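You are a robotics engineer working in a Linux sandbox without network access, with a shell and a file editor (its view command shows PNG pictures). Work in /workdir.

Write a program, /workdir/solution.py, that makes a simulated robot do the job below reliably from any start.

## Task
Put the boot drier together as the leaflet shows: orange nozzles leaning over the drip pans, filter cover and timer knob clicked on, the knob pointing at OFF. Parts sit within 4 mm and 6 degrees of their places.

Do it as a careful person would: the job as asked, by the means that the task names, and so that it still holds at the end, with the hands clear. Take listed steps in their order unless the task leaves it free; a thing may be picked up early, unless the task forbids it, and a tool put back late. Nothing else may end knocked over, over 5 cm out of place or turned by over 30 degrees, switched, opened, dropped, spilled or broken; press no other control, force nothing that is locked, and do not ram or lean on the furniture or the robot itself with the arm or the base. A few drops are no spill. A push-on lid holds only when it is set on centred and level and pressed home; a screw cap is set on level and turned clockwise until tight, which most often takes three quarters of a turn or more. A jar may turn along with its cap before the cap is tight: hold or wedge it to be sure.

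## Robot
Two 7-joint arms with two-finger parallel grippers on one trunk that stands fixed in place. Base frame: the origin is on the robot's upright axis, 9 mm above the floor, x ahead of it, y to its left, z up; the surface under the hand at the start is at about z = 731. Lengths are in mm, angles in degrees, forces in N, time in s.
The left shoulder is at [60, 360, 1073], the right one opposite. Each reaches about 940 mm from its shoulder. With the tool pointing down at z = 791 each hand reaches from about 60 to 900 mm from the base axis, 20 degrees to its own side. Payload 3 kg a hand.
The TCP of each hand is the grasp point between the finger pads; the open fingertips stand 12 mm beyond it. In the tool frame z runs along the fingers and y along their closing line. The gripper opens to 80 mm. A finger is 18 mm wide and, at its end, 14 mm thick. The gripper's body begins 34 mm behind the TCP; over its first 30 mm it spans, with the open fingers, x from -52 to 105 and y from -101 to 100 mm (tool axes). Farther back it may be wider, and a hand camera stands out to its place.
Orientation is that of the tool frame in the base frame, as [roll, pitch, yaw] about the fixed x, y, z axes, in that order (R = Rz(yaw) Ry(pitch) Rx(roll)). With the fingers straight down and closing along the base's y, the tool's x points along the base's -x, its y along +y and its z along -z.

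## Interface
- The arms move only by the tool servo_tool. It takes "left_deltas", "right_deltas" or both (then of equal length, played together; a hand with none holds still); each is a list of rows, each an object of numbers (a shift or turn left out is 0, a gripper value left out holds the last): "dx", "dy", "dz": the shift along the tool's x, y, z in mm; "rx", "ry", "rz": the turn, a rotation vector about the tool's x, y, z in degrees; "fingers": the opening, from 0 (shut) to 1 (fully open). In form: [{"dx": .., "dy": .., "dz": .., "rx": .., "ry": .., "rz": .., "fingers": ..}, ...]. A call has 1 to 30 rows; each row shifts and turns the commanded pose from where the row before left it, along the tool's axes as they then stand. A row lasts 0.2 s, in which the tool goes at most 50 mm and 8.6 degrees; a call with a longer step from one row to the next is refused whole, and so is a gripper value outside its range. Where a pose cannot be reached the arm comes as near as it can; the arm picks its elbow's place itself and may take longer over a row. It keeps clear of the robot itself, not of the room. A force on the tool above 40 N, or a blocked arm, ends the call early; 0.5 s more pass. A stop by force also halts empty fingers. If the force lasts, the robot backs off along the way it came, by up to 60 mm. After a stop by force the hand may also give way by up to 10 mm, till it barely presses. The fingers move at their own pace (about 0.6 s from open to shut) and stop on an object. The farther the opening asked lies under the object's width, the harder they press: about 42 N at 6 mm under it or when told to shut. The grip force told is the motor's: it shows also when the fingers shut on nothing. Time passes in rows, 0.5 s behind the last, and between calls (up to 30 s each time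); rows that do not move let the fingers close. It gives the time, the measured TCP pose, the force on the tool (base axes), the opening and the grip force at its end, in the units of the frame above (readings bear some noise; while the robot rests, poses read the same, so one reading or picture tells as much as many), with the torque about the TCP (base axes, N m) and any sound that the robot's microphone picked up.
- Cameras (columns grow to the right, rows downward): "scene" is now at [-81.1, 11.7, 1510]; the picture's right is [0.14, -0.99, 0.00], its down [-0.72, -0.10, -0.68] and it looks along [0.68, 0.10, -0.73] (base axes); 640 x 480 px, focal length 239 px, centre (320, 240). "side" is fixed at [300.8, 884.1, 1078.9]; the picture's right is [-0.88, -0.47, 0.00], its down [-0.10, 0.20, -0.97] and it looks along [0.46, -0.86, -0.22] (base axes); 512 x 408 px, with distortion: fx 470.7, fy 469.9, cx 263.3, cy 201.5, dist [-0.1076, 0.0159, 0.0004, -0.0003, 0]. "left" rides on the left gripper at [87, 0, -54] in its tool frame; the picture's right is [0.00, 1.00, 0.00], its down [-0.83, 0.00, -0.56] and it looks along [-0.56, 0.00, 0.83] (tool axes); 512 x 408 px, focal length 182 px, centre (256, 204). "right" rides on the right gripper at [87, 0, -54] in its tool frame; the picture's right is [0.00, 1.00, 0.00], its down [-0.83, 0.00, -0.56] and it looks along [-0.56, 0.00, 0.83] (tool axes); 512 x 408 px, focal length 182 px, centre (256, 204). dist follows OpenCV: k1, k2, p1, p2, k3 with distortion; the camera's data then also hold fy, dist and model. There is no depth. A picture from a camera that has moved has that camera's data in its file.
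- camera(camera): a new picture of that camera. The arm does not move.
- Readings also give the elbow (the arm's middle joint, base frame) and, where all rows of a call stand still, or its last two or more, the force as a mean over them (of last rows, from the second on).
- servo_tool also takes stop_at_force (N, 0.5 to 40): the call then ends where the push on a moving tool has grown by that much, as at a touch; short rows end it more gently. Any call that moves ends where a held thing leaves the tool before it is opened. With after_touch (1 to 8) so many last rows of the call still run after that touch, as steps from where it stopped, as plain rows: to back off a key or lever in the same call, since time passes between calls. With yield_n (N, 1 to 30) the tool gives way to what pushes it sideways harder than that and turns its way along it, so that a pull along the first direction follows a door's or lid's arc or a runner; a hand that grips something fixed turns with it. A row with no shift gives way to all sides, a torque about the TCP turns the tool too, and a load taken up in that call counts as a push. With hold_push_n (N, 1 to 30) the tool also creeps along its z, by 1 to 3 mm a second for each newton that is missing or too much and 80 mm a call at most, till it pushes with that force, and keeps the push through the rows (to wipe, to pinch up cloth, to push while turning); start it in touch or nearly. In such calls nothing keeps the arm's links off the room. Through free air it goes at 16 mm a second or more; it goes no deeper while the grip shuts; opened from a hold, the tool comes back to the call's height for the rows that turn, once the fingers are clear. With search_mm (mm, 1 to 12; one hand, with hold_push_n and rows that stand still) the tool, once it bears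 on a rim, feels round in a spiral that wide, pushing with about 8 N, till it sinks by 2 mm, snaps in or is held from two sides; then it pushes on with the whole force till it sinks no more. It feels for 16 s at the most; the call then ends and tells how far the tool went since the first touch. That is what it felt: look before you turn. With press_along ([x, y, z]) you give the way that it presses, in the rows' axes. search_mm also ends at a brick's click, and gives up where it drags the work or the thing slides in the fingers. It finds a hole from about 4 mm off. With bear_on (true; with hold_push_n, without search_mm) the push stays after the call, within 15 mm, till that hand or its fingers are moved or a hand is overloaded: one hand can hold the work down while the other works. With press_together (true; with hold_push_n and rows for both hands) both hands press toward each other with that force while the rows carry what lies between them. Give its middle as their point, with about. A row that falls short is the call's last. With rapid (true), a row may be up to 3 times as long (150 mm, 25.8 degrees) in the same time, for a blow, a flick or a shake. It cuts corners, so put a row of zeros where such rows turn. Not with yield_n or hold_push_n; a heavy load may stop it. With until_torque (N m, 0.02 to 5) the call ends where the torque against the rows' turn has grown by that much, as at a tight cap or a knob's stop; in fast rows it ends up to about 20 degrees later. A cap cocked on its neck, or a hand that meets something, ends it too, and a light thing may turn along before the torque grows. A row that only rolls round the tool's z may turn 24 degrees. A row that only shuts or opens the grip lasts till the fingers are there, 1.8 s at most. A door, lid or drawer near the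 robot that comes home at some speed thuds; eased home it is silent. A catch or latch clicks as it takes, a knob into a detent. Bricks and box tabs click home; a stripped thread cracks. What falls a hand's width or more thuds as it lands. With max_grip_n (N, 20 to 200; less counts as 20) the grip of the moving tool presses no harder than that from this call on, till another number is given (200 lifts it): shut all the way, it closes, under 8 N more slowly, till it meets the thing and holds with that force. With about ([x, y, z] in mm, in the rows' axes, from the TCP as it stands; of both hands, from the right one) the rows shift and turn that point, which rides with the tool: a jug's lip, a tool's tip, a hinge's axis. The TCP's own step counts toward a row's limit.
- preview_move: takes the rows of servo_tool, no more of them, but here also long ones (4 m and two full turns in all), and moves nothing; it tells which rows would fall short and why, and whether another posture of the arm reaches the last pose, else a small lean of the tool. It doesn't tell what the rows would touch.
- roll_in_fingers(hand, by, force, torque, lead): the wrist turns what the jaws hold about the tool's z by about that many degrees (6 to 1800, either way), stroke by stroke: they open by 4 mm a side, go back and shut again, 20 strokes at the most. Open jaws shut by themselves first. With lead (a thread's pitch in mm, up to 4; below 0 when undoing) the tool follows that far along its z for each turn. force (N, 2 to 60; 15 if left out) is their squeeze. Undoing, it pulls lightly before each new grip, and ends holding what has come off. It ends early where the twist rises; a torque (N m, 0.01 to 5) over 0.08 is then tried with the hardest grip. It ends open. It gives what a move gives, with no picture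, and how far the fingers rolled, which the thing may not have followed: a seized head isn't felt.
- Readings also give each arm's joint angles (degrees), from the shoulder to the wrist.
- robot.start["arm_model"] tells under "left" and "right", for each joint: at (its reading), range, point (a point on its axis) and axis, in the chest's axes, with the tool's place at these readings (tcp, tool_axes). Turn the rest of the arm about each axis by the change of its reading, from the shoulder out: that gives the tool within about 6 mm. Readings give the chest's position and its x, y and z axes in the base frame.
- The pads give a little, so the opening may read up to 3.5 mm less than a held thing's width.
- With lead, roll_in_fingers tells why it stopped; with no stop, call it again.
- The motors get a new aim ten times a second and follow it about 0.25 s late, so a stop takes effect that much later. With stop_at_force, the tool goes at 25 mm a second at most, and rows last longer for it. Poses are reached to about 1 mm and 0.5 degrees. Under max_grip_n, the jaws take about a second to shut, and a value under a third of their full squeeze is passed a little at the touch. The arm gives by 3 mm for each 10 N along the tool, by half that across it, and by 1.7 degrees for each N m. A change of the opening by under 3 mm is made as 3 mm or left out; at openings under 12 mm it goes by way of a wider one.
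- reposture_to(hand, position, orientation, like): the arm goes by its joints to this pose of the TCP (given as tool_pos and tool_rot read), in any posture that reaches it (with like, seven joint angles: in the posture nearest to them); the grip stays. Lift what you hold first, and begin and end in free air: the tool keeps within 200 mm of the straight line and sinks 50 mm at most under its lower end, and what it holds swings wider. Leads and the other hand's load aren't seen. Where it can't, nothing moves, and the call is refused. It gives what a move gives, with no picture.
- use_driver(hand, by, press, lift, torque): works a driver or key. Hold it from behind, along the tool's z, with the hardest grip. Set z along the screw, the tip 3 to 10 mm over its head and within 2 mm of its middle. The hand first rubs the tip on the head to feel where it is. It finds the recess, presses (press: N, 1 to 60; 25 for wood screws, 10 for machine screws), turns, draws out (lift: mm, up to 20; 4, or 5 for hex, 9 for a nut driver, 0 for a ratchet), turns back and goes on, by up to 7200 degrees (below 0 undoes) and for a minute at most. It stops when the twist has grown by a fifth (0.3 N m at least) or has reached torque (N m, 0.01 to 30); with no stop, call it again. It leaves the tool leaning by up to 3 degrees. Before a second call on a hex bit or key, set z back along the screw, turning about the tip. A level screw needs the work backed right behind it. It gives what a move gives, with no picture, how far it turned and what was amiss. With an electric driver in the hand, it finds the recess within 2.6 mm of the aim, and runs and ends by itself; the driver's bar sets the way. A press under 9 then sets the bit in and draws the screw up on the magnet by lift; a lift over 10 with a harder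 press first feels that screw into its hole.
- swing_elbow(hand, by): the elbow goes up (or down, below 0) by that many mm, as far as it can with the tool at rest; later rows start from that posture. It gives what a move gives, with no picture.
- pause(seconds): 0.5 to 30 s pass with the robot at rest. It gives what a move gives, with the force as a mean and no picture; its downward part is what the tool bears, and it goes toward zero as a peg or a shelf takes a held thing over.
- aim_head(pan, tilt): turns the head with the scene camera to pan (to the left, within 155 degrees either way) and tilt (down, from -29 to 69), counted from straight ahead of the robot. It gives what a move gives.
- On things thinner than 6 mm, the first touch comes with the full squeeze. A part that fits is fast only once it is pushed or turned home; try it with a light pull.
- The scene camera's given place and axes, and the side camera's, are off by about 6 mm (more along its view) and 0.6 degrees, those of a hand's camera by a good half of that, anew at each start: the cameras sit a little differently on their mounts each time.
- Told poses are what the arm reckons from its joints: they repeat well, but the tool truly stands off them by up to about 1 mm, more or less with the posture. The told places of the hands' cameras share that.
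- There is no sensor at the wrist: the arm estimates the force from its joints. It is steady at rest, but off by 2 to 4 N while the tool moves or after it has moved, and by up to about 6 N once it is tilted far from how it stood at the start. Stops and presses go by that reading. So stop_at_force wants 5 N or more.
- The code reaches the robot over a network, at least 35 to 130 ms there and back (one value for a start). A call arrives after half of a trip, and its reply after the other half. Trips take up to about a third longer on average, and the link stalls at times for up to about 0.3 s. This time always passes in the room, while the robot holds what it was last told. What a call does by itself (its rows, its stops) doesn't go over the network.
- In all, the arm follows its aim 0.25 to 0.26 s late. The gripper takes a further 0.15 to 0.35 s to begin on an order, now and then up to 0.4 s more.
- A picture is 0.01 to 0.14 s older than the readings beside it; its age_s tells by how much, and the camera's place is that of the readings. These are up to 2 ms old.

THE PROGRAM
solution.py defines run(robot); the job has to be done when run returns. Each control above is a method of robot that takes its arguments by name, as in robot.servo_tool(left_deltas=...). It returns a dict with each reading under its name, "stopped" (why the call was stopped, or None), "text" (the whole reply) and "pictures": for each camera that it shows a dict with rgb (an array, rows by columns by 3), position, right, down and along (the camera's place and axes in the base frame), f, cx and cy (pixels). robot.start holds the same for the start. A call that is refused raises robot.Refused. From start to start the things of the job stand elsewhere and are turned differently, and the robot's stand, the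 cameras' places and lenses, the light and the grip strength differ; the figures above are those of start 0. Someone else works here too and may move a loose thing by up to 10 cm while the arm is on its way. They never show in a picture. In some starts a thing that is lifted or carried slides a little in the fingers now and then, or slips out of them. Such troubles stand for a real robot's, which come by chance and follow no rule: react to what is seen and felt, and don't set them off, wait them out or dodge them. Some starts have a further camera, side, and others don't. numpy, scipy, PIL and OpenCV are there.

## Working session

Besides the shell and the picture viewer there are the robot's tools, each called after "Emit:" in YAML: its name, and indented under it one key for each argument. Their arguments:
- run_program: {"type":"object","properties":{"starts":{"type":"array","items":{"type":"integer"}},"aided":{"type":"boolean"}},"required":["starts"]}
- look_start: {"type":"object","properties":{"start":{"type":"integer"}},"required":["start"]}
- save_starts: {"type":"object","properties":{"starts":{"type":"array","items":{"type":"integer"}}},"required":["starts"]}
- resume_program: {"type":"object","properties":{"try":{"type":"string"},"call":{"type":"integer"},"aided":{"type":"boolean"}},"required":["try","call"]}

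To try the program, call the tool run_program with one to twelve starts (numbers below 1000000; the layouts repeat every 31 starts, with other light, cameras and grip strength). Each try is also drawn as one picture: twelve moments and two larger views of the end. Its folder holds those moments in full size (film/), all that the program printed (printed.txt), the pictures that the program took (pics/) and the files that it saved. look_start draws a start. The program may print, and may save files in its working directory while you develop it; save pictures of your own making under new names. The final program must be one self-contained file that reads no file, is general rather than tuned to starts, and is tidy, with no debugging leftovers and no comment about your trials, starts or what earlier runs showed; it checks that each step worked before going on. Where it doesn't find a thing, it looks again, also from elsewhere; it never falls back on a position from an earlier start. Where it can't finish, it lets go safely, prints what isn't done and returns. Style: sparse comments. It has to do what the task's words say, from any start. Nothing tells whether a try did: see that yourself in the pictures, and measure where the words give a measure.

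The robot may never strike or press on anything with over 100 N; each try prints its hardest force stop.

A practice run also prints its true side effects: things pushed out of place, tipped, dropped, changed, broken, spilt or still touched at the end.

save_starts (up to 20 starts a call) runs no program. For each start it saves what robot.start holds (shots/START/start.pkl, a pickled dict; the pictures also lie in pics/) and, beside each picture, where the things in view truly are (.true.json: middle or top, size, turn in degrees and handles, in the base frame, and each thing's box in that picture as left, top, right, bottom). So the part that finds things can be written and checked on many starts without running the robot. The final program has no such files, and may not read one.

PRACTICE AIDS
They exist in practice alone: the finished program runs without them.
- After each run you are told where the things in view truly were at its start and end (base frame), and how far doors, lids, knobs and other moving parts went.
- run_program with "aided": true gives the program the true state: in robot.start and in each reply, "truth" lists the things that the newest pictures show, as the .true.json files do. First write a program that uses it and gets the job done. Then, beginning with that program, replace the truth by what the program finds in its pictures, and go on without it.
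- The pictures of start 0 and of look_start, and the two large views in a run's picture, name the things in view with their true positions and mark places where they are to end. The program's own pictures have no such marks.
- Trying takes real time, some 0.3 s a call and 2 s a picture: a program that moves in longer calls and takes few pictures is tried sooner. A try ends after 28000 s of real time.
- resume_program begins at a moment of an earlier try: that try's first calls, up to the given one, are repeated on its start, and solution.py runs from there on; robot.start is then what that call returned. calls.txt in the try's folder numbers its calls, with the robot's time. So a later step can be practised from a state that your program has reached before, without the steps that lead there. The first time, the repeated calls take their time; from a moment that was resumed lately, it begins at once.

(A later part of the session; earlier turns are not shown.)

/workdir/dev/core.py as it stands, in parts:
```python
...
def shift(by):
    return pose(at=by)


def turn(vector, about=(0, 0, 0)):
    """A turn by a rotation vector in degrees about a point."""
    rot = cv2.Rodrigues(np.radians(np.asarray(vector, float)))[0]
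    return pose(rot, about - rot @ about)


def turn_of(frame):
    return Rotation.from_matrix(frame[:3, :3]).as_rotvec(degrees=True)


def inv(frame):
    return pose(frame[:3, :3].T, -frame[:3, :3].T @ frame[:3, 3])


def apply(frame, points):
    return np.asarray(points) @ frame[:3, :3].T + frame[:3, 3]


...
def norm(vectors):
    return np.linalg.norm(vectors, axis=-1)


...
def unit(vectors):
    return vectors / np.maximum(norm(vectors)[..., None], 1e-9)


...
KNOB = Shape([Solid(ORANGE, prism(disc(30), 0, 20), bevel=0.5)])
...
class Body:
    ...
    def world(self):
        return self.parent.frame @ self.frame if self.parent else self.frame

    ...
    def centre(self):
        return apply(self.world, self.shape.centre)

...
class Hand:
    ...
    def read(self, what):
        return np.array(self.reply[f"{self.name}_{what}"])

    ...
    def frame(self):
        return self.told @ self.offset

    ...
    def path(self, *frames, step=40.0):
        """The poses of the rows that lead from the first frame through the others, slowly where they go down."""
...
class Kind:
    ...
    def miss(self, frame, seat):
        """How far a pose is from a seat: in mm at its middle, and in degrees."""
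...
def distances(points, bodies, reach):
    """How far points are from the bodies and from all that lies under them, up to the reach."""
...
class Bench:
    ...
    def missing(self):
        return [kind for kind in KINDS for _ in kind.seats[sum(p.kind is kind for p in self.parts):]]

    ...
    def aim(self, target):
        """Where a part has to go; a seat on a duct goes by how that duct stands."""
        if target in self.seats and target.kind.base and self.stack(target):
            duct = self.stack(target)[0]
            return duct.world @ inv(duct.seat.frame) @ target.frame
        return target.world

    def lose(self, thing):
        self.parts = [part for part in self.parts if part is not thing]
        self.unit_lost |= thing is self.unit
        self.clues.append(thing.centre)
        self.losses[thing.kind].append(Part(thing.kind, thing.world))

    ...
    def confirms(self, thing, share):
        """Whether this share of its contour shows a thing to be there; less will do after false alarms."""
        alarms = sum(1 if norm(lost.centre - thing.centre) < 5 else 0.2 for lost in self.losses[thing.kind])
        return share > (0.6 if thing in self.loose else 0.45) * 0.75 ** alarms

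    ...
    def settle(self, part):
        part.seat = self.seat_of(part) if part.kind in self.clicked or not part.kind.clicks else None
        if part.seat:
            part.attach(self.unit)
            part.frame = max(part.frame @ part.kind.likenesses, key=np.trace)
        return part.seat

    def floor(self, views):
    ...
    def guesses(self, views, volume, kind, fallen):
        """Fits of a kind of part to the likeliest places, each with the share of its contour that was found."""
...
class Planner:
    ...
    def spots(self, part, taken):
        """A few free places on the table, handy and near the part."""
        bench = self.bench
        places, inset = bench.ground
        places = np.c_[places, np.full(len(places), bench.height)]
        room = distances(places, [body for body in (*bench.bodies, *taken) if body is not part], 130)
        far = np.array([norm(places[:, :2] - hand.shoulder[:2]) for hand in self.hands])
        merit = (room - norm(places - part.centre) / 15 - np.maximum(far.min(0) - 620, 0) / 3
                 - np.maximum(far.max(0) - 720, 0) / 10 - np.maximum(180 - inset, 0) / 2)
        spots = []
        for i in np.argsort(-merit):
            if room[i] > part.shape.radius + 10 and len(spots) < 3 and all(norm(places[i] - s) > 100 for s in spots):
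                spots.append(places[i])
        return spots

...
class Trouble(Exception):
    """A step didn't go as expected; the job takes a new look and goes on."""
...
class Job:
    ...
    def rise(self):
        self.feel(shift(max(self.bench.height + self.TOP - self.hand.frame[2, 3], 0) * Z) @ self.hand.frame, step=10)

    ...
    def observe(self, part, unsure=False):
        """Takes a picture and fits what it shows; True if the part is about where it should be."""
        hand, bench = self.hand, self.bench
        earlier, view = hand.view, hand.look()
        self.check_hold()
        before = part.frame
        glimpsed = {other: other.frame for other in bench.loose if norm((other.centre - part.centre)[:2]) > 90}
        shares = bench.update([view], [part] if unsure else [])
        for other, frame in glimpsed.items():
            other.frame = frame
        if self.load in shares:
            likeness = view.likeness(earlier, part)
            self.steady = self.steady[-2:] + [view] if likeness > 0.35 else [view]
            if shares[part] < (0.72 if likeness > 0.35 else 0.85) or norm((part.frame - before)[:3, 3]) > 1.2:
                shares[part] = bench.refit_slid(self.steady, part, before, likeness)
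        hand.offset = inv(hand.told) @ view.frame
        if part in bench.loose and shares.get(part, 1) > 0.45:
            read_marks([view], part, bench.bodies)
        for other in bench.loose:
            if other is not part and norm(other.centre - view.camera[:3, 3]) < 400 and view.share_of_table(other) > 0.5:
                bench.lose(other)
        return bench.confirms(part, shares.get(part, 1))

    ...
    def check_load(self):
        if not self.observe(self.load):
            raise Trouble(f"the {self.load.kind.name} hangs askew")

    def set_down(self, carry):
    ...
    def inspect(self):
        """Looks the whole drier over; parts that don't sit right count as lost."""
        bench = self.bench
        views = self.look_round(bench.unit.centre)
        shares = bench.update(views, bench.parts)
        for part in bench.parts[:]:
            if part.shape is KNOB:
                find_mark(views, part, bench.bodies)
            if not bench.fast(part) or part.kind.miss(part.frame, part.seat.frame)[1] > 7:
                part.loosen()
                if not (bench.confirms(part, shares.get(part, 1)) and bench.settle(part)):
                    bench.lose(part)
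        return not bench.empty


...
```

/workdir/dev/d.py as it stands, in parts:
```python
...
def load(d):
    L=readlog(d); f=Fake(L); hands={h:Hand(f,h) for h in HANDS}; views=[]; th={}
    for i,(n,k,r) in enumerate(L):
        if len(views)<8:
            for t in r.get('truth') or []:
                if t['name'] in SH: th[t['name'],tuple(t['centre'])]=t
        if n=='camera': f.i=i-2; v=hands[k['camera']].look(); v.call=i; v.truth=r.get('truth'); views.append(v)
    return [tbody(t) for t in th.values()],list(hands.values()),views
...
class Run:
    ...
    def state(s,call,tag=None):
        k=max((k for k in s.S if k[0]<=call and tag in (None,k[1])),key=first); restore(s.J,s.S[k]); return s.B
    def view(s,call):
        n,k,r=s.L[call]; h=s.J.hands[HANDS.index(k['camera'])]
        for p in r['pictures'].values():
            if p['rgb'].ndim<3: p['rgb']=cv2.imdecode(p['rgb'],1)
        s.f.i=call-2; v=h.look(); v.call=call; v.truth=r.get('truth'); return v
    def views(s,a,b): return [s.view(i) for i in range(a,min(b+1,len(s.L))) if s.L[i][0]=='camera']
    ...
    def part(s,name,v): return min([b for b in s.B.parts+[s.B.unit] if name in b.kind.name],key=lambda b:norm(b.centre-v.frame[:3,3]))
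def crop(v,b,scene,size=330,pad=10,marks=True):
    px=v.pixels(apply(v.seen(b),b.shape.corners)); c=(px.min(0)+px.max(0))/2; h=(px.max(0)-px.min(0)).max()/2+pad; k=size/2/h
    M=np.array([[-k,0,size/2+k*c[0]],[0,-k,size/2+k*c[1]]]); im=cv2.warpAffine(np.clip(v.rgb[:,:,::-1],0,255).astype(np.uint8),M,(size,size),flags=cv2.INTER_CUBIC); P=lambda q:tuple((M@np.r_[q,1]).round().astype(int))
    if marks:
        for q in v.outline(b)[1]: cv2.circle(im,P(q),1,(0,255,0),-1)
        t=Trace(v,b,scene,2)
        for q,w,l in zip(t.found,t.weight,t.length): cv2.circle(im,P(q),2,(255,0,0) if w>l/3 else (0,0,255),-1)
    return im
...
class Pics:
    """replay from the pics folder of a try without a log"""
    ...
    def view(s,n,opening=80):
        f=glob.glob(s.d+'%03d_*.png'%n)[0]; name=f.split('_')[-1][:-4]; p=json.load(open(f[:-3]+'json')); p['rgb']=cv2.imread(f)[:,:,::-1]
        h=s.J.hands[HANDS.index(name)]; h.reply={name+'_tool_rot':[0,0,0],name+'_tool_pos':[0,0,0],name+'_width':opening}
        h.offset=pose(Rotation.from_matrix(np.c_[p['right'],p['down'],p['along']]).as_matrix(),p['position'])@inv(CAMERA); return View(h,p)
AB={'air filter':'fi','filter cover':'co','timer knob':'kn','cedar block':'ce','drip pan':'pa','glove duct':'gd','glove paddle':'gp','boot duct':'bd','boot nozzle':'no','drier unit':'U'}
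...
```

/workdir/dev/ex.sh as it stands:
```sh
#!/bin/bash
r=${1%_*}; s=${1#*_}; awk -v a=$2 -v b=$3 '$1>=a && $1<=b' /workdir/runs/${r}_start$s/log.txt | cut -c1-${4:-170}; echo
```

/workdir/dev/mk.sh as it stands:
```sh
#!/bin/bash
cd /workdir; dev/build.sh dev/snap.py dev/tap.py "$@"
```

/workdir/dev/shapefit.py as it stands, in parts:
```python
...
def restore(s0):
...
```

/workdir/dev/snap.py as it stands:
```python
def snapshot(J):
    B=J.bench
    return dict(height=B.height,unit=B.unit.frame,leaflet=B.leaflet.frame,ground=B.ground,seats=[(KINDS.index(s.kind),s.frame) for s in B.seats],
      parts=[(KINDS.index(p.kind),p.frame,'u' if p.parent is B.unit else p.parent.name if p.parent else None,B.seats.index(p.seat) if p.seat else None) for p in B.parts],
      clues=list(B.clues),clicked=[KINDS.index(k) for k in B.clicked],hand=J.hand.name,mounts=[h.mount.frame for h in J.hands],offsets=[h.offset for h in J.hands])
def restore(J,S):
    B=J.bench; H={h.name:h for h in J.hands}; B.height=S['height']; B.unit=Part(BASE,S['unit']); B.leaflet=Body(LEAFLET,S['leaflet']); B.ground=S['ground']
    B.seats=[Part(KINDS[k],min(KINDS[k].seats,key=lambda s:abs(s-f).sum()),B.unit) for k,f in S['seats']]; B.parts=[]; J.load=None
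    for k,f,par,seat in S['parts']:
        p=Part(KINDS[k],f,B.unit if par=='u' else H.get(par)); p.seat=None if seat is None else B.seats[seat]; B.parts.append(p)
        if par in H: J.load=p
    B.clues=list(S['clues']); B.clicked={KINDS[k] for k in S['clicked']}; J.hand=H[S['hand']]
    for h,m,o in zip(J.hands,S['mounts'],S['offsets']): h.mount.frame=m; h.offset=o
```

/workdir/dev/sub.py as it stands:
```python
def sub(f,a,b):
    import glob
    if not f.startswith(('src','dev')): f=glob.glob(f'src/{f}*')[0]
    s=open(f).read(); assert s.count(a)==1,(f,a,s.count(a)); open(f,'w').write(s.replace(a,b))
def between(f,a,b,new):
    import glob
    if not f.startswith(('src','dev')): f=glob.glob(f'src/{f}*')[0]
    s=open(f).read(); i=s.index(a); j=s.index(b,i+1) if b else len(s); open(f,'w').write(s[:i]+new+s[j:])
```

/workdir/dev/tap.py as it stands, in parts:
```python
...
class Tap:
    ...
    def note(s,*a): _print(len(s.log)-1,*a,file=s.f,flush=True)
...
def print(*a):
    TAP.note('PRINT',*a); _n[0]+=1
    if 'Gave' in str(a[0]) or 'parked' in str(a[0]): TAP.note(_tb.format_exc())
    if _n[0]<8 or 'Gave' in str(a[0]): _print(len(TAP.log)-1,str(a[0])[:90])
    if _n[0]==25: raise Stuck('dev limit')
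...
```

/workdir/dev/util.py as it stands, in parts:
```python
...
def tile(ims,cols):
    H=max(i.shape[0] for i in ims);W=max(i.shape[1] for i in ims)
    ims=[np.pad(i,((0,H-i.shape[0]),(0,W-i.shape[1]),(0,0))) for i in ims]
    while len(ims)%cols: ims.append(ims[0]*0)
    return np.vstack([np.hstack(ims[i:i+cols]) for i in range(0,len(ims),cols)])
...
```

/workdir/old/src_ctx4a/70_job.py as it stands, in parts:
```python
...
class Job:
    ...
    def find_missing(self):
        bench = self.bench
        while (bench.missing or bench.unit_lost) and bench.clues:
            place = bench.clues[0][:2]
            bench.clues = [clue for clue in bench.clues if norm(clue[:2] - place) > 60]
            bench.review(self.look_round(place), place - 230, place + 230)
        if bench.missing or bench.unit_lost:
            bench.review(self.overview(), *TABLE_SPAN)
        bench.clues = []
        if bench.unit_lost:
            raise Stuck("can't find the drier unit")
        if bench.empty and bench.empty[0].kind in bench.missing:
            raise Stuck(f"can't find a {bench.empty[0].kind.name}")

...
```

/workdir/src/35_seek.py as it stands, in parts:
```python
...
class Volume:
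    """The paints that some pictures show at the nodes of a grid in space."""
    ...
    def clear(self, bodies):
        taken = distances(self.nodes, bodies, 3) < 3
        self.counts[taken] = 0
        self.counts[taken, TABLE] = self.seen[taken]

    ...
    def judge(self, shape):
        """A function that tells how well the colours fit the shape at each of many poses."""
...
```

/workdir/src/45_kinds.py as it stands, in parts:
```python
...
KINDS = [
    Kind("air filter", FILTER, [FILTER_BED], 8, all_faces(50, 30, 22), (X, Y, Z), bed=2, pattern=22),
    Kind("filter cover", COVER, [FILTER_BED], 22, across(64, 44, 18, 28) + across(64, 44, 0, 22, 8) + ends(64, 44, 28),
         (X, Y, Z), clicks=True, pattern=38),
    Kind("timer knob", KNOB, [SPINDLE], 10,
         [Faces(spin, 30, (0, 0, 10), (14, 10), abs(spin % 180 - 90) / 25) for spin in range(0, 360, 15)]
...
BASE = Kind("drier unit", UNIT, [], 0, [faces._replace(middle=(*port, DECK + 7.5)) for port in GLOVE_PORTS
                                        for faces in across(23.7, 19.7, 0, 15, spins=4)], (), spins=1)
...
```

```bash
cd /workdir && dev/ex.sh 037_390 70 104 130; dev/ex.sh 032_336 84 104 130
```

```text
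72    see [ 0.3 -0.6  0.2] pa79 fi89 co85
72    WAYUP co False 1.0 145 192 [0]
72 CARRY drier unit right cost 42 w 23.7 35.7 at [817. -42. 778.] lean 0 0 [710. -32. 778.] [38.  54.  67.3]
76    see [-0.9 -0.2 -0.2] U64 ce67 bd98 fi89 no96
78    grip 23.0 42.2 [0.2 0.5 0.2]
83    see [-1.2  0.2 -0.4] U71 pa93 ce77 gd98 bd98 fi80 no93
83 CARRY drier unit right cost 42 w 23.7 35.7 at [771. -43. 778.] lean 0 0 [717. -37. 778.] [38.  54.  67.3]
87    see [-0.3 -0.4 -0.9] U5 pa91 ce69 bd62 fi46 no78
87 PRINT the drier unit isn't where it was
100    see [-1.2 -0.7 -0.7] U11 pa85 ce84 gd92 bd74 fi53 no87
100    see [ 0.5 -0.3  1. ] U79 pa83 ce83 gd92 bd95 no86
100    FOUND [] missing [] 0.0s
100    FOUND [] missing [] 0.0s
100 CARRY air filter right cost 32 w 30 42.0 at [487. -91. 754.] lean 0 0 seat [-0.  0. 25.]
103    see [ 0.3  0.3 -0.6] pa80 pa96 gd87 fi84 co90

84 PRINT the filter cover doesn't go in
102    see [ 0.2 -1.  -1.4] U21 gd94 pa79 gp93 bd92 pa86 fi36 no80 bd82 gd86
102    see [-0.   1.   0.3] U87 gd92 pa80 gp94 bd91 pa94 fi79 no81 bd94 gd87
102    WAYUP co False 1.0 5 73 [0]
102    FOUND [('co', [479.0, 182.0, 746.0], [-0.0, -0.01, 1.0], (3, 0))] missing [] 2.4s
102    FOUND [] missing [] 0.0s
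102    see [-0.  -0.   0.1] U87 gd91 pa81 gp94 bd91 pa94 fi81 no81 bd94 gd88 co94
102    FOUND [] missing [] 0.0s
102    see [ 0. -0.  0.] U87 gd92 pa81 gp94 bd91 pa94 fi81 no81 bd94 gd88 co94
102 CARRY filter cover left cost 17 w 64 76.0 at [479. 182. 746.] lean 1 0 seat [-0. -0. 22.]
```

```bash
cd /workdir && cp -r src old/src_ctx10a && cat > /tmp/e.py <<'E'
import sys; sys.path.insert(0,'dev')
from sub import sub
sub('70','''        hand.offset = inv(hand.told) @ view.frame
''','''        hand.offset = inv(hand.told) @ view.frame
        if part is not bench.unit and not bench.confirms(bench.unit, shares.get(bench.unit, 1) + 0.1):
            bench.lose(bench.unit)
''')
sub('70','''        if not self.observe(self.load):
            raise Trouble(f"the {self.load.kind.name} hangs askew")
''','''        seen = self.observe(self.load)
        if self.bench.unit_lost:
            self.rise()
            raise Trouble(f"the {BASE.name} isn't where it was")
        if not seen:
            raise Trouble(f"the {self.load.kind.name} hangs askew")
''')
sub('70','''        for part in bench.parts[:]:
            if part.shape is KNOB:
                find_mark''','''        for part in sorted(bench.parts, key=lambda part: KINDS.index(part.kind)):
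            if part.shape is KNOB:
                find_mark''')
sub('50','''            part.frame = max(part.frame @ part.kind.likenesses, key=np.trace)
''','''            part.frame = max(part.frame @ part.kind.likenesses, key=np.trace)
            part.frame[2, 3] = part.seat.frame[2, 3]
''')
sub('65','''        far = np.array([norm(places[:, :2]''','''        if bench.unit_lost:
            room = np.minimum(room, distances(places, [bench.unit], 230) - 100)
        far = np.array([norm(places[:, :2]''')
E
python /tmp/e.py; dev/mk.sh; sed -n 61,85p src/45_kinds.py | cut -c1-60 | grep Kind; grep -n "def attach" -B8 -A8 src/*.py | head -40
```

```text
    Kind("air filter", FILTER, [FILTER_BED], 8, all_faces(50
    Kind("filter cover", COVER, [FILTER_BED], 22, across(64,
    Kind("timer knob", KNOB, [SPINDLE], 10,
    Kind("cedar block", CEDAR, [CEDAR_CUP], 10, [Faces(0, 26
    Kind("drip pan", PAN, PAN_BEDS, 5, all_faces(54, 64, 18)
    Kind("glove duct", GLOVE_DUCT, GLOVE_PORTS, 16, across(3
    Kind("glove paddle", PADDLE, GLOVE_PORTS, 16,
    Kind("boot duct", BOOT_DUCT, BOOT_PORTS, 18, across(34, 
    Kind("boot nozzle", NOZZLE, BOOT_PORTS, 18,
BASE = Kind("drier unit", UNIT, [], 0, [faces._replace(middl
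src/30_fit.py-32-    @property
src/30_fit.py-33-    def world(self):
src/30_fit.py-34-        return self.parent.frame @ self.frame if self.parent else self.frame
src/30_fit.py-35-
src/30_fit.py-36-    @property
src/30_fit.py-37-    def centre(self):
src/30_fit.py-38-        return apply(self.world, self.shape.centre)
src/30_fit.py-39-
src/30_fit.py:40:    def attach(self, parent):
src/30_fit.py-41-        self.frame, self.parent = inv(parent.frame) @ self.world if parent else self.world, parent
src/30_fit.py-42-
src/30_fit.py-43-
src/30_fit.py-44-class Mount:
src/30_fit.py-45-    """A camera's pose on its hand."""
src/30_fit.py-46-
src/30_fit.py-47-    def __init__(self, frame):
src/30_fit.py-48-        self.frame = frame
```

```bash
cd /workdir && cat > /tmp/e.py <<'E'
import sys; sys.path.insert(0,'dev')
from sub import sub
sub('50','''            part.frame[2, 3] = part.seat.frame[2, 3]
''','''            part.frame[2, 3] += part.seat.centre[2] - part.centre[2]  # pictures tell little about its height
''')
E
python /tmp/e.py; dev/mk.sh; export OMP_NUM_THREADS=1; cat > dev/t78.py <<'E'
from d import *
P=Pics('040_504'); B=P.B
restore(P.J,pickle.load(open('dev/s504.pkl','rb')))
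for i in range(4):
    P.J.look_round=lambda c:[P.view(n) for n in (558,561,564,567)]
    print(P.J.inspect(),max(p.kind.miss(p.world,B.aim(p.seat))[0] for p in B.parts))
E
python dev/t78.py
python - <<'E'
import glob,re,collections,numpy as np
D=collections.defaultdict(list)
for f in glob.glob('/workdir/runs/03[3-9]*/log.txt'):
    L=open(f).read().split('\n')
    for a,b in zip(L,L[1:]):
        m=re.search(r'push \S+ -> (\S+) True',a); k=re.search(r'settle (\w\w) 0.0',b)
        if m and k: D[k[1]].append(float(m[1]))
for k,v in D.items(): print(k,len(v),np.percentile(v,[0,2,50,98,100]).round(1))
E
cat > dev/x_unit.py <<'E'

_ol=Job.lift; _cnt=[0]
def _lift(j,c):
    _ol(j,c)
    if c.target in j.bench.seats:
        _cnt[0]+=1
        if _cnt[0] in (1+int(j.bench.height*100)%3,8+int(j.bench.height*100)%7):
            rng=np.random.default_rng(int(j.bench.height*1000)+_cnt[0]); by=apply(turn(rng.uniform(90,270)*Z),rng.uniform(30,90)*X)
            TAP.note('FAKE unit shift',by.round()); j.bench.unit.frame=shift(by)@j.bench.unit.frame
Job.lift=_lift
E
dev/mk.sh dev/x_unit.py
```

```text
True 1.6279244582794639
True 2.0144093280226425
True 2.276772914627977
False 2.4531074655519
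fi 84 [-2.  -1.8  0.4  1.9  2. ]
co 84 [-0.5  0.3  1.9  3.5  5.8]
kn 83 [-0.6  0.2  1.5  2.6  3.1]
ce 83 [-0.8 -0.3  0.6  1.6  1.8]
pa 166 [-2.5 -0.9  0.8  1.6  2. ]
gd 166 [-1.  -0.4  1.2  2.2  2.8]
bd 165 [-1.  -0.6  0.9  3.   3.9]
```

Emit:
run_program:
  starts: [420,421,422,423]
  aided: true

```text
start 420: the program ran to its end; ended at 1126 s after 585 calls; force stops 0; side effects: none; picture: runs/042_start420/film.png
truly, at the start (base frame, mm): drier unit middle [689.0, 422.0, 783.0], turned -79.0 degrees; boot duct middle [870.0, 591.0, 795.0], turned 176.0 degrees; boot nozzle middle [590.0, 682.0, 792.0], turned 180.0 degrees; glove duct middle [522.0, 276.0, 775.0], turned 141.0 degrees; glove paddle middle [390.0, 416.0, 793.0], turned 143.0 degrees; drip pan middle [394.0, 583.0, 756.0], turned -156.0 degrees; boot duct middle [898.0, 150.0, 795.0], turned -100.0 degrees; boot nozzle middle [787.0, 217.0, 792.0], turned -8.0 degrees; glove duct middle [707.0, 190.0, 775.0], turned 109.0 degrees; glove paddle middle [850.0, 352.0, 793.0], turned 159.0 degrees; drip pan middle [614.0, 186.0, 756.0], turned 92.0 degrees; air filter middle [508.0, 580.0, 758.0], turned 65.0 degrees; cedar block middle [662.0, 39.0, 760.0], turned 145.0 degrees; filter cover middle [538.0, 447.0, 761.0], turned 168.0 degrees; timer knob middle [458.0, 172.0, 757.0], turned -2.0 degrees
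truly, at the end (base frame, mm): drier unit middle [689.0, 422.0, 783.0], turned -79.0 degrees; boot duct middle [716.0, 539.0, 848.0], turned 100.0 degrees; boot nozzle middle [702.0, 536.0, 922.0], turned -80.0 degrees; glove duct middle [713.0, 377.0, 818.0], turned -89.0 degrees; glove paddle middle [656.0, 376.0, 830.0], turned -89.0 degrees; drip pan middle [632.0, 519.0, 809.0], turned 101.0 degrees; boot duct middle [757.0, 323.0, 848.0], turned -79.0 degrees; boot nozzle middle [743.0, 320.0, 922.0], turned -79.0 degrees; glove duct middle [736.0, 469.0, 828.0], turned 101.0 degrees; glove paddle middle [736.0, 469.0, 885.0], turned -79.0 degrees; drip pan middle [671.0, 312.0, 809.0], turned -79.0 degrees; air filter middle [643.0, 443.0, 813.0], turned -79.0 degrees; cedar block middle [697.0, 423.0, 813.0], turned 115.0 degrees; filter cover middle [642.0, 444.0, 814.0], turned 101.0 degrees; timer knob middle [652.0, 374.0, 810.0], turned -80.0 degrees; pot stand middle [804.0, -666.0, 782.0], turned -79.0 degrees
44 the drier unit isn't where it was
130 things have changed round the timer knob
305 the drier unit isn't where it was
583 Gave up: can't find the timer knob. Not in place:

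start 421: the program ran to its end; ended at 1162 s after 603 calls; force stops 0; side effects: none; picture: runs/042_start421/film.png
truly, at the start (base frame, mm): drier unit middle [818.0, -42.0, 773.0], turned -177.0 degrees; boot duct middle [579.0, 103.0, 785.0], turned 110.0 degrees; boot nozzle middle [749.0, 148.0, 782.0], turned -96.0 degrees; glove duct middle [662.0, 257.0, 765.0], turned 9.0 degrees; glove paddle middle [667.0, 329.0, 783.0], turned -29.0 degrees; drip pan middle [469.0, 113.0, 746.0], turned 46.0 degrees; boot duct middle [424.0, -299.0, 785.0], turned -75.0 degrees; boot nozzle middle [694.0, -388.0, 782.0], turned 128.0 degrees; glove duct middle [491.0, -160.0, 765.0], turned 173.0 degrees; glove paddle middle [484.0, -358.0, 783.0], turned 107.0 degrees; drip pan middle [597.0, -242.0, 746.0], turned -145.0 degrees; air filter middle [487.0, -91.0, 748.0], turned -139.0 degrees; cedar block middle [768.0, -207.0, 750.0], turned -40.0 degrees; filter cover middle [576.0, -116.0, 752.0], turned -13.0 degrees; timer knob middle [618.0, -388.0, 747.0], turned -91.0 degrees
truly, at the end (base frame, mm): drier unit middle [730.0, -37.0, 773.0], turned 178.0 degrees; boot duct middle [838.0, -89.0, 838.0], turned 178.0 degrees; boot nozzle middle [619.0, -68.0, 912.0], turned 178.0 degrees; glove duct middle [690.0, -90.0, 818.0], turned 178.0 degrees; glove paddle middle [690.0, -89.0, 875.0], turned 178.0 degrees; drip pan middle [626.0, 4.0, 799.0], turned -1.0 degrees; boot duct middle [618.0, -82.0, 838.0], turned -2.0 degrees; boot nozzle middle [839.0, -75.0, 912.0], turned 178.0 degrees; glove duct middle [766.0, -92.0, 818.0], turned -2.0 degrees; glove paddle middle [767.0, -91.0, 875.0], turned 178.0 degrees; drip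 pan middle [836.0, -2.0, 799.0], turned -2.0 degrees; air filter middle [761.0, 4.0, 804.0], turned 178.0 degrees; cedar block middle [729.0, -45.0, 803.0], turned 96.0 degrees; filter cover middle [761.0, 4.0, 805.0], turned 178.0 degrees; timer knob middle [691.0, 10.0, 801.0], turned 179.0 degrees; splash guard middle [550.0, -984.0, 748.0], turned -93.0 degrees
132 the drier unit isn't where it was
287 the drier unit isn't where it was

start 422: the program ran to its end; ended at 1238 s after 602 calls; force stops 0; side effects: none; picture: runs/042_start422/film.png
truly, at the start (base frame, mm): drier unit middle [718.0, 128.0, 785.0], turned -93.0 degrees; boot duct middle [767.0, 325.0, 797.0], turned -57.0 degrees; boot nozzle middle [786.0, 409.0, 795.0], turned -4.0 degrees; glove duct middle [877.0, 311.0, 777.0], turned 45.0 degrees; glove paddle middle [505.0, 244.0, 796.0], turned 165.0 degrees; drip pan middle [460.0, 358.0, 759.0], turned -32.0 degrees; boot duct middle [658.0, -148.0, 797.0], turned -103.0 degrees; boot nozzle middle [748.0, -155.0, 795.0], turned 94.0 degrees; glove duct middle [873.0, 72.0, 777.0], turned 52.0 degrees; glove paddle middle [662.0, -272.0, 796.0], turned 70.0 degrees; drip pan middle [557.0, -31.0, 759.0], turned 125.0 degrees; air filter middle [567.0, 171.0, 761.0], turned -50.0 degrees; cedar block middle [426.0, -192.0, 763.0], turned -128.0 degrees; filter cover middle [562.0, 58.0, 764.0], turned -96.0 degrees; timer knob middle [530.0, -115.0, 760.0], turned -84.0 degrees; leaflet middle [981.0, -195.0, 882.0], turned -101.0 degrees
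truly, at the end (base frame, mm): drier unit middle [718.0, 128.0, 785.0], turned -94.0 degrees; boot duct middle [773.0, 235.0, 850.0], turned -93.0 degrees; boot nozzle middle [760.0, 236.0, 925.0], turned -93.0 degrees; glove duct middle [774.0, 163.0, 830.0], turned 86.0 degrees; glove paddle middle [774.0, 162.0, 888.0], turned 86.0 degrees; drip pan middle [686.0, 236.0, 812.0], turned -94.0 degrees; boot duct middle [760.0, 16.0, 850.0], turned -93.0 degrees; boot nozzle middle [746.0, 17.0, 925.0], turned -93.0 degrees; glove duct middle [770.0, 87.0, 830.0], turned -93.0 degrees; glove paddle middle [770.0, 88.0, 888.0], turned -93.0 degrees; drip pan middle [673.0, 27.0, 812.0], turned 86.0 degrees; air filter middle [678.0, 161.0, 816.0], turned 87.0 degrees; cedar block middle [727.0, 128.0, 816.0], turned 175.0 degrees; filter cover middle [678.0, 161.0, 817.0], turned 86.0 degrees; timer knob middle [670.0, 91.0, 813.0], turned -93.0 degrees; splash guard middle [570.0, -835.0, 761.0], turned -94.0 degrees
87 the drier unit isn't where it was
161 the timer knob left the fingers
379 the drier unit isn't where it was
424 the glove paddle left the fingers

start 423: the program ran to its end; ended at 1200 s after 634 calls; force stops 0; side effects: none; picture: runs/042_start423/film.png
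truly, at the start (base frame, mm): drier unit middle [668.0, 86.0, 775.0], turned -83.0 degrees; boot duct middle [841.0, 382.0, 787.0], turned 106.0 degrees; boot nozzle middle [630.0, 493.0, 784.0], turned 179.0 degrees; glove duct middle [471.0, 256.0, 767.0], turned -51.0 degrees; glove paddle middle [623.0, 372.0, 785.0], turned 39.0 degrees; drip pan middle [544.0, 301.0, 748.0], turned 93.0 degrees; boot duct middle [843.0, 178.0, 787.0], turned 153.0 degrees; boot nozzle middle [630.0, -141.0, 784.0], turned -74.0 degrees; glove duct middle [515.0, 27.0, 767.0], turned 102.0 degrees; glove paddle middle [689.0, -328.0, 785.0], turned -29.0 degrees; drip pan middle [492.0, -56.0, 748.0], turned -13.0 degrees; air filter middle [627.0, 292.0, 750.0], turned -64.0 degrees; cedar block middle [767.0, -109.0, 752.0], turned -77.0 degrees; filter cover middle [445.0, 156.0, 754.0], turned 20.0 degrees; timer knob middle [538.0, -206.0, 749.0], turned -110.0 degrees
truly, at the end (base frame, mm): drier unit middle [668.0, 86.0, 775.0], turned -83.0 degrees; boot duct middle [728.0, -17.0, 840.0], turned 96.0 degrees; boot nozzle middle [689.0, 199.0, 914.0], turned -83.0 degrees; glove duct middle [726.0, 54.0, 820.0], turned 97.0 degrees; glove paddle middle [718.0, 131.0, 877.0], turned 97.0 degrees; drip pan middle [618.0, 186.0, 801.0], turned -83.0 degrees; boot duct middle [703.0, 201.0, 840.0], turned 97.0 degrees; boot nozzle middle [715.0, -19.0, 914.0], turned -83.0 degrees; glove duct middle [717.0, 131.0, 820.0], turned -83.0 degrees; glove paddle middle [726.0, 54.0, 877.0], turned -84.0 degrees; drip pan middle [642.0, -23.0, 801.0], turned 97.0 degrees; air filter middle [623.0, 112.0, 806.0], turned -83.0 degrees; cedar block middle [675.0, 87.0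, 805.0], turned 135.0 degrees; filter cover middle [623.0, 111.0, 807.0], turned -83.0 degrees; timer knob middle [627.0, 41.0, 803.0], turned -85.0 degrees; splash guard middle [669.0, -818.0, 750.0], turned -86.0 degrees
56 the filter cover isn't where it was
82 the drier unit isn't where it was
276 the drier unit isn't where it was
472 the boot nozzle left the fingers
498 the boot nozzle left the fingers
520 the boot nozzle left the fingers
544 the boot nozzle left the fingers
```

```bash
cd /workdir && export OMP_NUM_THREADS=1; python - <<'E'
import pickle
L=pickle.load(open('runs/042_start420/log.pkl','rb')); last=None
for i,(n,k,r) in enumerate(L):
    t=[(x['name'][:7],[round(c) for c in x['centre']],x['tilt']) for x in r.get('truth') or [] if x['name'].startswith('glove') and x['tilt']>5]
    if t and t!=last: print(i,t); last=t
E
grep -n -E "CARRY|PRINT|INSPECT|FAKE|!" runs/042_start420/log.txt | cut -d: -f2- | awk '$1>280' | cut -c1-140
```

```text
301 [('glove p', [743, 393, 886], 7), ('glove p', [764, 375, 943], 18)]
302 [('glove d', [741, 393, 833], 20), ('glove p', [715, 388, 888], 30)]
303 [('glove d', [713, 377, 818], 79), ('glove p', [656, 376, 830], 79)]
290 CARRY glove paddle left cost 32 w 16.6 36.1 at [851. 351. 792.] lean 15 15 seat [-2.7  0.  80.2]
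299 FAKE unit shift [-11. -86.   0.]
305 PRINT the drier unit isn't where it was
336 CARRY glove paddle left cost 16 w 16.6 28.6 at [504. -21. 792.] lean 0 0 seat [-0.  0. 77.]
356 CARRY boot duct left cost 41 w 34 46.0 at [898. 150. 793.] lean 30 30 [620. 100. 793.] [-0.  -4.2 87.2]
376 CARRY boot duct left cost 17 w 44 56.0 at [620. 100. 793.] lean 15 15 seat [ 1.7  0.  86.3]
397 CARRY boot duct left cost 22 w 44 56.0 at [870. 590. 793.] lean 15 15 seat [-1.7  0.  86.3]
418 CARRY boot nozzle left cost 19 w 31 43.0 at [787. 217. 791.] lean 0 0 seat [ -0. -22.  71.]
440 CARRY boot nozzle left cost 19 w 31 43.0 at [590. 681. 791.] lean 0 0 seat [ -0. -22.  71.]
460 INSPECT
583 PRINT Gave up: can't find the timer knob. Not in place: timer knob, glove duct, glove paddle
```

```bash
cd /workdir && dev/ex.sh 042_420 299 356 150 | grep -v -E "WAYUP|SLID|grip"; dev/ex.sh 042_420 460 520 190 | grep -v -E "WAYUP|True$"
```

```text
299    see [ 0.5  0.9 -0.4] bd92 gd96 gp83 bd90 no88 ('held', [-2.5, 0.1, -0.1], [-0.0, 0.0, 0.2])
299 FAKE unit shift [-11. -86.   0.]
304    see [ 1.4 -0.  -2.8] U17 pa0 gp0 gp60 co16 kn0 gd7 pa28 no82 ('held', [0.7, -0.1, 0.0], [0.1, -0.0, -0.2])
305 PRINT the drier unit isn't where it was
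323    see [ 0.   0.5 -1. ] U7 pa15 ce3 bd85 gd20 gp3 co22 kn0 bd91 gd27 pa28 no76
323    see [ 0.5 -1.1  0.8] U79 pa75 ce89 bd84 gd17 gp1 co86 kn12 bd92 gd90 pa95 no74
323    FOUND [] missing ['gp'] 1.4s
336    see [0. 0. 0.] 
336    FOUND [('gp', [504.0, -21.0, 792.0], [-0.0, 0.0, 1.0], (1, 0))] missing [] 1.2s
336    FOUND [] missing [] 0.0s
336    see [-0.1  0.1  0.1] gp96
336    FOUND [] missing [] 0.0s
336    see [0.  0.1 0. ] gp96
336 CARRY glove paddle left cost 16 w 16.6 28.6 at [504. -21. 792.] lean 0 0 seat [-0.  0. 77.]
339    see [ 0.1  0.1 -0.9] gp95
344    see [0. 0. 0.] gp89 ('held', [-0.4, -0.0, 0.1], [0.0, -0.0, 0.1])
348    see [ 0.2  0.4 -0.6] U85 pa92 co91 kn14 bd94 gd91 pa97 gp94 ('held', [0.1, 0.1, 0.1], [-0.1, -0.0, -0.1])
351    see [ 0.1  0.1 -0.6] U85 pa91 ce95 co91 kn16 bd92 gd90 pa95 gp91 ('held', [-0.1, -0.0, 0.0], [0.0, 0.0, 0.0])
352    push 1.3 -> 1.3 True [-1.6  0.4  2.1]
353    settle gp 1.0 0.7 True
356    see [ 0.2  0.4 -0.7] U83 pa91 gp16 co90 kn18 bd93 gd95 pa97 gp84
356    settle gp 1.2 0.9 True
356 CARRY boot duct left cost 41 w 34 46.0 at [898. 150. 793.] lean 30 30 [620. 100. 793.] [-0.  -4.2 87.2]

460    see [-0.1 -0.  -1.1] U82 pa99 ce88 bd90 gd13 gp6 co81 kn5 bd97 gd96 no89 no93 gp96
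460 INSPECT
473    see [ 0.1  0.4 -0.7] U73 pa87 ce91 bd93 gd32 gp7 co76 kn1 bd98 gd97 pa98 no90 no93 gp89
473    mark 0.18 -118.0 yaw 162.5 [-80.0]
486    see [ 0.6 -0.3 -1.3] U73 pa82 ce89 bd91 co74 bd93 gd98 pa95 no85 no91 gp91
486    FOUND [] missing ['kn', 'gd', 'gp'] 3.2s
499    see [-0.7 -0.5 -0.8] U65 pa78 ce91 bd91 co68 bd95 gd96 pa89 no83 no87 gp89
499    FOUND [] missing ['kn', 'gd', 'gp'] 3.4s
```

```bash
cd /workdir && export OMP_NUM_THREADS=1; sed -n 1,135p src/35_seek.py | grep -v '^\s*$' | sed -n 1,125p; cat > dev/t80.py <<'E'
from d import *
R=Run('042_420'); B=R.state(473,'loop'); vs=R.views(474,486); print([k.name for k in B.missing])
c=B.clues[0][:2]
vol=Volume(vs,(*(c-230),B.height+2),(*(c+230),B.height+190),4,B.bodies); vol.clear(B.bodies)
for kind in B.missing[1:]:
    j=vol.judge(kind.shape)
    for s,p in B.guesses(vs,vol,kind,True): print(kind.name,round(s,2),j(p.frame[None])[0].round(2),p.centre.round(),p.world[:3,2].round(1)) if s>.25 else 0
cv2.imwrite('pics/k.png',tile([crop(v,B.unit,B.bodies,400,0,False) for v in vs],2))
E
python dev/t80.py
```

```text
# ---------------------------------------------------------------- finding things in pictures
def find_fingers(views):
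    """Finds where a camera really sits on its hand from the fingertips in its pictures."""
    view, mount = views[0], views[0].mount
    light = np.median([v.rgb.mean(2) for v in views], axis=0)
    moves = block(*[np.arange(-15, 15.1, 1.25)] * 3)
    score = 0
    for finger in view.fingers:
        trace = Trace(view, finger, [], 1)
        pixels = view.pixels(apply(view.seen(finger), trace.points) - moves[:, None])
        score += (sample(light, pixels + 2 * trace.normals) - 2 * sample(light, pixels - 2 * trace.normals)).sum(1)
    mount.frame = mount.frame @ shift(moves[score.argmax()])
    fit(views, [], [Unknown(mount, (2, 2, 2, 0.1, 0.1, 0.1))], [], (4, 2))
def find_mark(views, knob, scene):
    """Turns the knob's frame to where the pictures show its white line. Returns how clear the line is."""
    def paleness(view, points):
        colours = sample(view.rgb, view.pixels(apply(view.seen(knob), points)))
        return colours[..., 2] / (colours[..., 0] + 10)
    def shows_top(view):
        ring = apply(view.seen(knob), prism(disc(22), 20))
        pixels = view.pixels(ring)
        return view.within(pixels).all() and (abs(view.cast(pixels, scene)[0] - norm(ring)) < 1).all()
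    views = sorted(filter(shows_top, views), key=lambda view: norm(view.seen(knob)[:3, 3]))
    spins = np.arange(360)
    spokes = np.array([apply(turn(spin * Z), block([0], range(5, 12), [20.4])) for spin in spins])
    score = sum((np.median(paleness(view, spokes), axis=1) / len(views) for view in views), np.zeros(len(spins)))
    score = ndimage.gaussian_filter1d(score - np.median(score), 6, mode="wrap")
    if score.max() > 0.04:
        knob.frame = knob.frame @ turn(spins[score.argmax()] * Z)
        aside, along = np.arange(-4, 4.1, 0.25), np.arange(4, 11.1, 0.5)
        for _ in range(2 if norm(views[0].seen(knob)[:3, 3]) < 200 else 0):
            pale = paleness(views[0], block(aside, along, [20.4]).reshape(len(aside), -1, 3))
            pale = np.maximum(pale - 0.7 * np.percentile(pale, 30) - 0.3 * pale.max(), 1e-6)
            slope = np.polyfit(along, aside @ pale / pale.sum(0), 1)[0]
            knob.frame = knob.frame @ turn(-np.degrees(np.arctan(slope)) * Z)
    return score.max()
def relief(view, part, scene):
    """How patterned a flat part's top looks in a picture, and how much that picture counts."""
    face = block(*[np.linspace(-0.72, 0.72, 15)] * 2, [1])
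    face = face[norm(face[:, :2]) < (0.75 if part.shape is KNOB else 2)]
    points = apply(view.seen(part), face * part.shape.high)
    pixels = view.pixels(points)
    facing = -unit(points.mean(0)) @ view.seen(part)[:3, 2]
    if facing < 0.35 or not view.within(pixels).all() or (view.cast(pixels, scene)[0] < norm(points) - 2).any():
        return 1, 0
    red, green, blue = sample(view.rgb, pixels[None])[0].T
    level = 255 * blue / (red + 10) if part.shape is KNOB else green
    low, high = np.percentile(level - face @ np.linalg.lstsq(face, level, rcond=None)[0], (3, 97))
    return high - low + 1, np.sqrt(ConvexHull(pixels).volume) * max(part.world[2, 2], 0.2)
def set_right_way_up(views, part, scene):
    """Turns a part's frame over once the pictures show its patterned top where its plain underside should be."""
    frames = {1: part.frame, -1: part.frame @ turn(180 * X, part.shape.centre)}
    for view, sign in itertools.product(views, frames):
        part.frame = frames[sign]
        pattern, weight = relief(view, part, scene)
        part.right_way_up += sign * weight * np.clip(np.log(pattern / part.kind.pattern), -1, 1)
    part.frame, part.right_way_up = frames[-1 if part.right_way_up < 0 else 1], abs(part.right_way_up)
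def read_marks(views, part, scene):
    """Settles what a loose part's outline leaves open."""
    if part.kind.pattern:
        set_right_way_up(views, part, scene)
    if part.shape is KNOB and part.world[2, 2] > 0.9:
        find_mark(views, part, scene)
class Volume:
    """The paints that some pictures show at the nodes of a grid in space."""
    def __init__(self, views, low, high, pitch, screens=()):
        self.low, self.pitch = np.array(low, float), pitch
        self.size = tuple(np.ceil((high - self.low) / pitch).astype(int))
        self.nodes = nodes = self.low + pitch * np.indices(self.size).reshape(3, -1).T
        self.counts = np.zeros((len(nodes), HIDDEN + 1), np.uint8)
        for view in views:
            self.counts[np.arange(len(nodes)), view.paint_at(nodes, screens)] += 1
        self.seen = np.maximum(len(views) - self.counts[:, HIDDEN], min(len(views), 3)).astype(np.float32)
    def clear(self, bodies):
        taken = distances(self.nodes, bodies, 3) < 3
        self.counts[taken] = 0
        self.counts[taken, TABLE] = self.seen[taken]
    def table_top(self):
        """Places in the grid's lowest layer that lie well within the table's edges, and how far."""
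        wood = (self.counts[:, TABLE] > 0.6 * self.seen).reshape(self.size)[..., 0]
        wood = ndimage.binary_fill_holes(ndimage.binary_opening(wood, iterations=3))
        inset = ndimage.distance_transform_edt(np.pad(wood, 1))[1:-1:5, 1:-1:5] * self.pitch
        return self.nodes.reshape(*self.size, 3)[::5, ::5, 0, :2][inset > 80], inset[inset > 80]
    def votes(self, shape, against):
        weights = {TABLE: -against, GREY: -against / 2, **LOOKS[shape]}
        votes = sum(self.counts[:, paint] * np.float32(w) for paint, w in weights.items()) / self.seen
        return votes.clip(-against / 3, 1).reshape(self.size)
    def footprint(self, shape):
        """The pose, up to a half turn, at which a big thing's foot fits the grid's lowest layer best."""
        margin = int(shape.radius / self.pitch) + 4
        votes = np.pad(self.votes(shape, 2)[..., 0], margin)
        nodes = self.pitch * block(*[np.arange(-margin, margin + 1)] * 2, [0])
        found = []
        for spin in range(-180, 0, 3):
            out = (abs(apply(turn(-spin * Z), nodes)) - shape.high)[:, :2].max(1).reshape(2 * margin + 1, -1)
            inside, around = np.where(out < -15, 0.3, out < 0), (out > 0) & (out < 15)
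            scores = cv2.matchTemplate(votes, np.float32(inside / inside.sum() - around / around.sum()), cv2.TM_CCORR)
            cell = np.unravel_index(scores.argmax(), scores.shape)
            found.append((scores[cell], shift(self.low + self.pitch * np.r_[cell, 0]) @ turn(spin * Z)))
        return max(found, key=first)[1]
    def proposals(self, shape, stances, count):
        """The poses, among all shifts and spins of the stances, at which the colours fit the shape best."""
        margin = int(shape.radius * 1.3 / self.pitch) + 2
        votes = np.pad(self.votes(shape, 0.7), ((margin, margin), (margin, margin), (0, margin)))
        strides, found = np.array(votes.strides) // votes.itemsize, []
        for stance in stances:
            height = apply(stance, shape.centre)[2]
            cells = np.argwhere(votes[:, :, round((height - self.low[2]) / self.pitch)] > 0.3)
            if not len(cells):
                continue
            frames = [turn(spin * Z) @ stance for spin in range(0, 360, 15)]
            frames = [shift(-apply(f, shape.centre) * (1, 1, 0)) @ f for f in frames]
            scores = np.zeros((len(cells), len(frames)))
            for (i, frame), (sign, points) in itertools.product(enumerate(frames), zip((1, -1), shape.skin)):
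                steps = ((apply(frame, points) - self.low * Z) / self.pitch).round().astype(int)
                steps = steps[steps[:, 2] >= 0] @ strides
['timer knob', 'glove duct', 'glove paddle']
glove duct 0.48 0.1 [674. 319. 818.] [-1.  -0.1 -0.2]
glove duct 0.33 0.35 [675. 327. 829.] [-0.7  0.6  0.4]
glove duct 0.61 0.26 [672. 314. 818.] [-0.8  0.3  0.4]
glove duct 0.59 0.27 [672. 314. 818.] [-0.8  0.3  0.4]
glove duct 0.32 0.24 [671. 326. 825.] [-0.6  0.7  0.4]
glove duct 0.52 0.2 [672. 319. 819.] [ 0.9  0.2 -0.2]
glove duct 0.69 -0.08 [669. 321. 809.] [1.  0.1 0. ]
glove duct 0.59 0.28 [672. 315. 818.] [-0.8  0.4  0.4]
glove duct 0.64 0.0 [670. 322. 814.] [-0.9 -0.  -0.3]
glove duct 0.3 0.36 [720. 382. 811.] [-0.8  0.6  0. ]
glove duct 0.44 0.23 [670. 315. 817.] [ 0.9  0.1 -0.3]
glove duct 0.33 0.39 [671. 324. 830.] [-0.6  0.5  0.6]
glove duct 0.3 0.43 [717. 380. 812.] [-0.7  0.7  0.1]
glove duct 0.35 0.4 [677. 333. 827.] [0.7 0.7 0.2]
glove duct 0.29 0.5 [719. 383. 814.] [-0.8  0.6  0.1]
glove duct 0.43 0.41 [677. 334. 835.] [0.6 0.6 0.5]
glove duct 0.51 0.2 [632. 505. 817.] [-0.2 -1.   0.1]
glove duct 0.36 0.36 [684. 332. 829.] [0.3 0.9 0.4]
glove duct 0.46 0.34 [665. 325. 824.] [0.4 0.8 0.4]
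glove paddle 0.5 0.42 [656. 375. 829.] [-1.   0.   0.2]
glove paddle 0.29 0.47 [652. 369. 821.] [-1.   0.   0.2]
glove paddle 0.51 0.43 [656. 376. 830.] [-1.  -0.   0.2]
glove paddle 0.52 0.43 [656. 376. 830.] [-1.  -0.   0.2]
glove paddle 0.51 0.43 [656. 376. 830.] [-1.  -0.   0.2]
glove paddle 0.25 0.47 [628. 379. 836.] [-0.1 -0.6 -0.8]
glove paddle 0.51 0.44 [656. 376. 830.] [-1.  -0.   0.2]
glove paddle 0.52 0.43 [656. 376. 830.] [-1.  -0.   0.2]
glove paddle 0.51 0.43 [656. 376. 830.] [-1.  -0.   0.2]
glove paddle 0.3 0.38 [653. 369. 821.] [-1.   0.1  0.2]
glove paddle 0.52 0.44 [656. 376. 830.] [-1.  -0.   0.2]
glove paddle 0.26 0.45 [631. 380. 839.] [ 0.1 -0.6 -0.8]
```

View /workdir/pics/k.png

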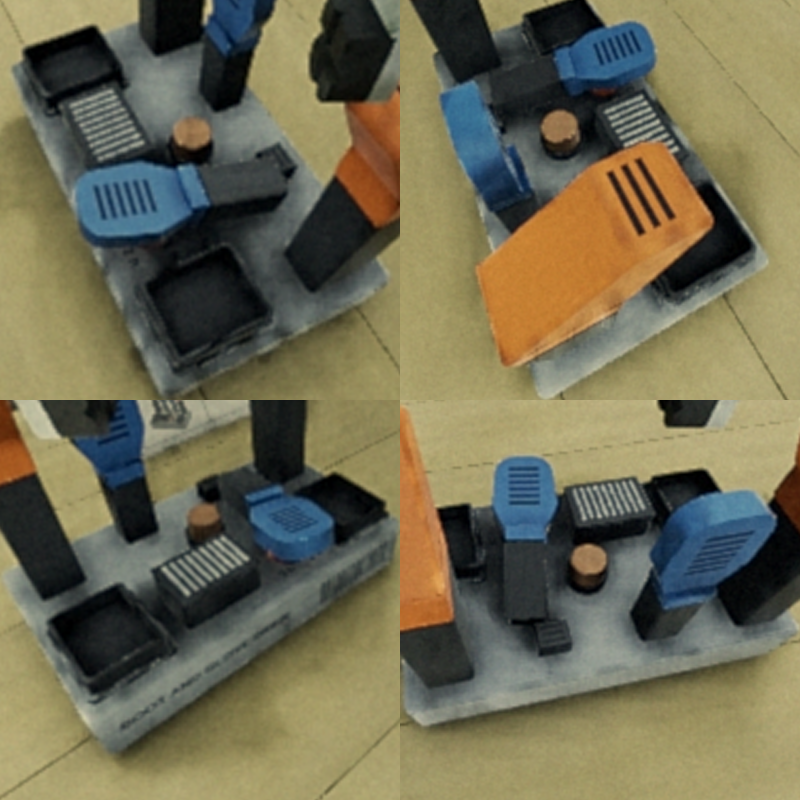

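```bash
cd /workdir && export OMP_NUM_THREADS=1; for f in runs/0[23][0-9]*/log.txt; do grep PRINT $f | head -1 | grep -E "where it was|have changed" ; done | sed -E 's/^[0-9]+ PRINT //; s/things have changed round //; s/ isn.*//' | sort | uniq -c; cat > dev/t78.py <<'E'
from d import *
P=Pics('040_504'); B=P.B
restore(P.J,pickle.load(open('dev/s504.pkl','rb')))
for i in range(4):
    P.J.look_round=lambda c:[P.view(n) for n in (558,561,564,567)]
    ps=B.parts[:]; ok=P.J.inspect(); print(ok,[(AB[p.kind.name],(p.centre-s.centre).round(1).tolist(),turn_of(inv(s.world)@p.world).round(1).tolist(),round(p.kind.miss(p.world,B.aim(s))[0],1)) for p,s in list(zip(ps,B.seats))[-4:]])
E
python dev/t78.py | sed 's/np.float64//g'
```

```text
      9 the air filter
      1 the boot duct
      2 the cedar block
     11 the drip pan
      7 the filter cover
      4 the glove duct
     30 the timer knob
True [('bd', [0.3, 0.5, -0.0], [-0.0, -0.1, -0.6], (0.6)), ('bd', [0.0, -0.1, -0.0], [0.1, 0.3, -0.4], (0.1)), ('no', [-0.3, 0.3, 0.0], [0.1, 0.1, 0.3], (0.8)), ('no', [-0.4, 0.7, 0.0], [0.0, 0.2, -0.8], (1.0))]
True [('bd', [0.3, 0.6, -0.0], [-0.0, -0.1, -0.7], (0.7)), ('bd', [0.0, -0.0, -0.0], [0.1, 0.3, -0.4], (0.1)), ('no', [-0.3, 0.4, 0.0], [0.1, 0.1, 0.3], (0.8)), ('no', [-0.4, 0.7, 0.0], [0.0, 0.3, -0.8], (1.0))]
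True [('bd', [0.3, 0.6, -0.0], [-0.0, -0.1, -0.7], (0.7)), ('bd', [0.0, -0.0, -0.0], [0.1, 0.3, -0.4], (0.0)), ('no', [-0.3, 0.4, 0.0], [0.1, 0.1, 0.3], (0.8)), ('no', [-0.4, 0.7, 0.0], [0.0, 0.3, -0.8], (1.0))]
False [('bd', [0.3, 0.6, -0.0], [-0.0, -0.1, -0.7], (0.7)), ('bd', [0.0, 0.0, -0.0], [0.1, 0.3, -0.4], (0.0)), ('no', [-0.3, 0.4, 0.0], [0.1, 0.1, 0.3], (0.8)), ('no', [-0.4, 0.8, 0.0], [0.0, 0.3, -0.8], (1.0))]
```

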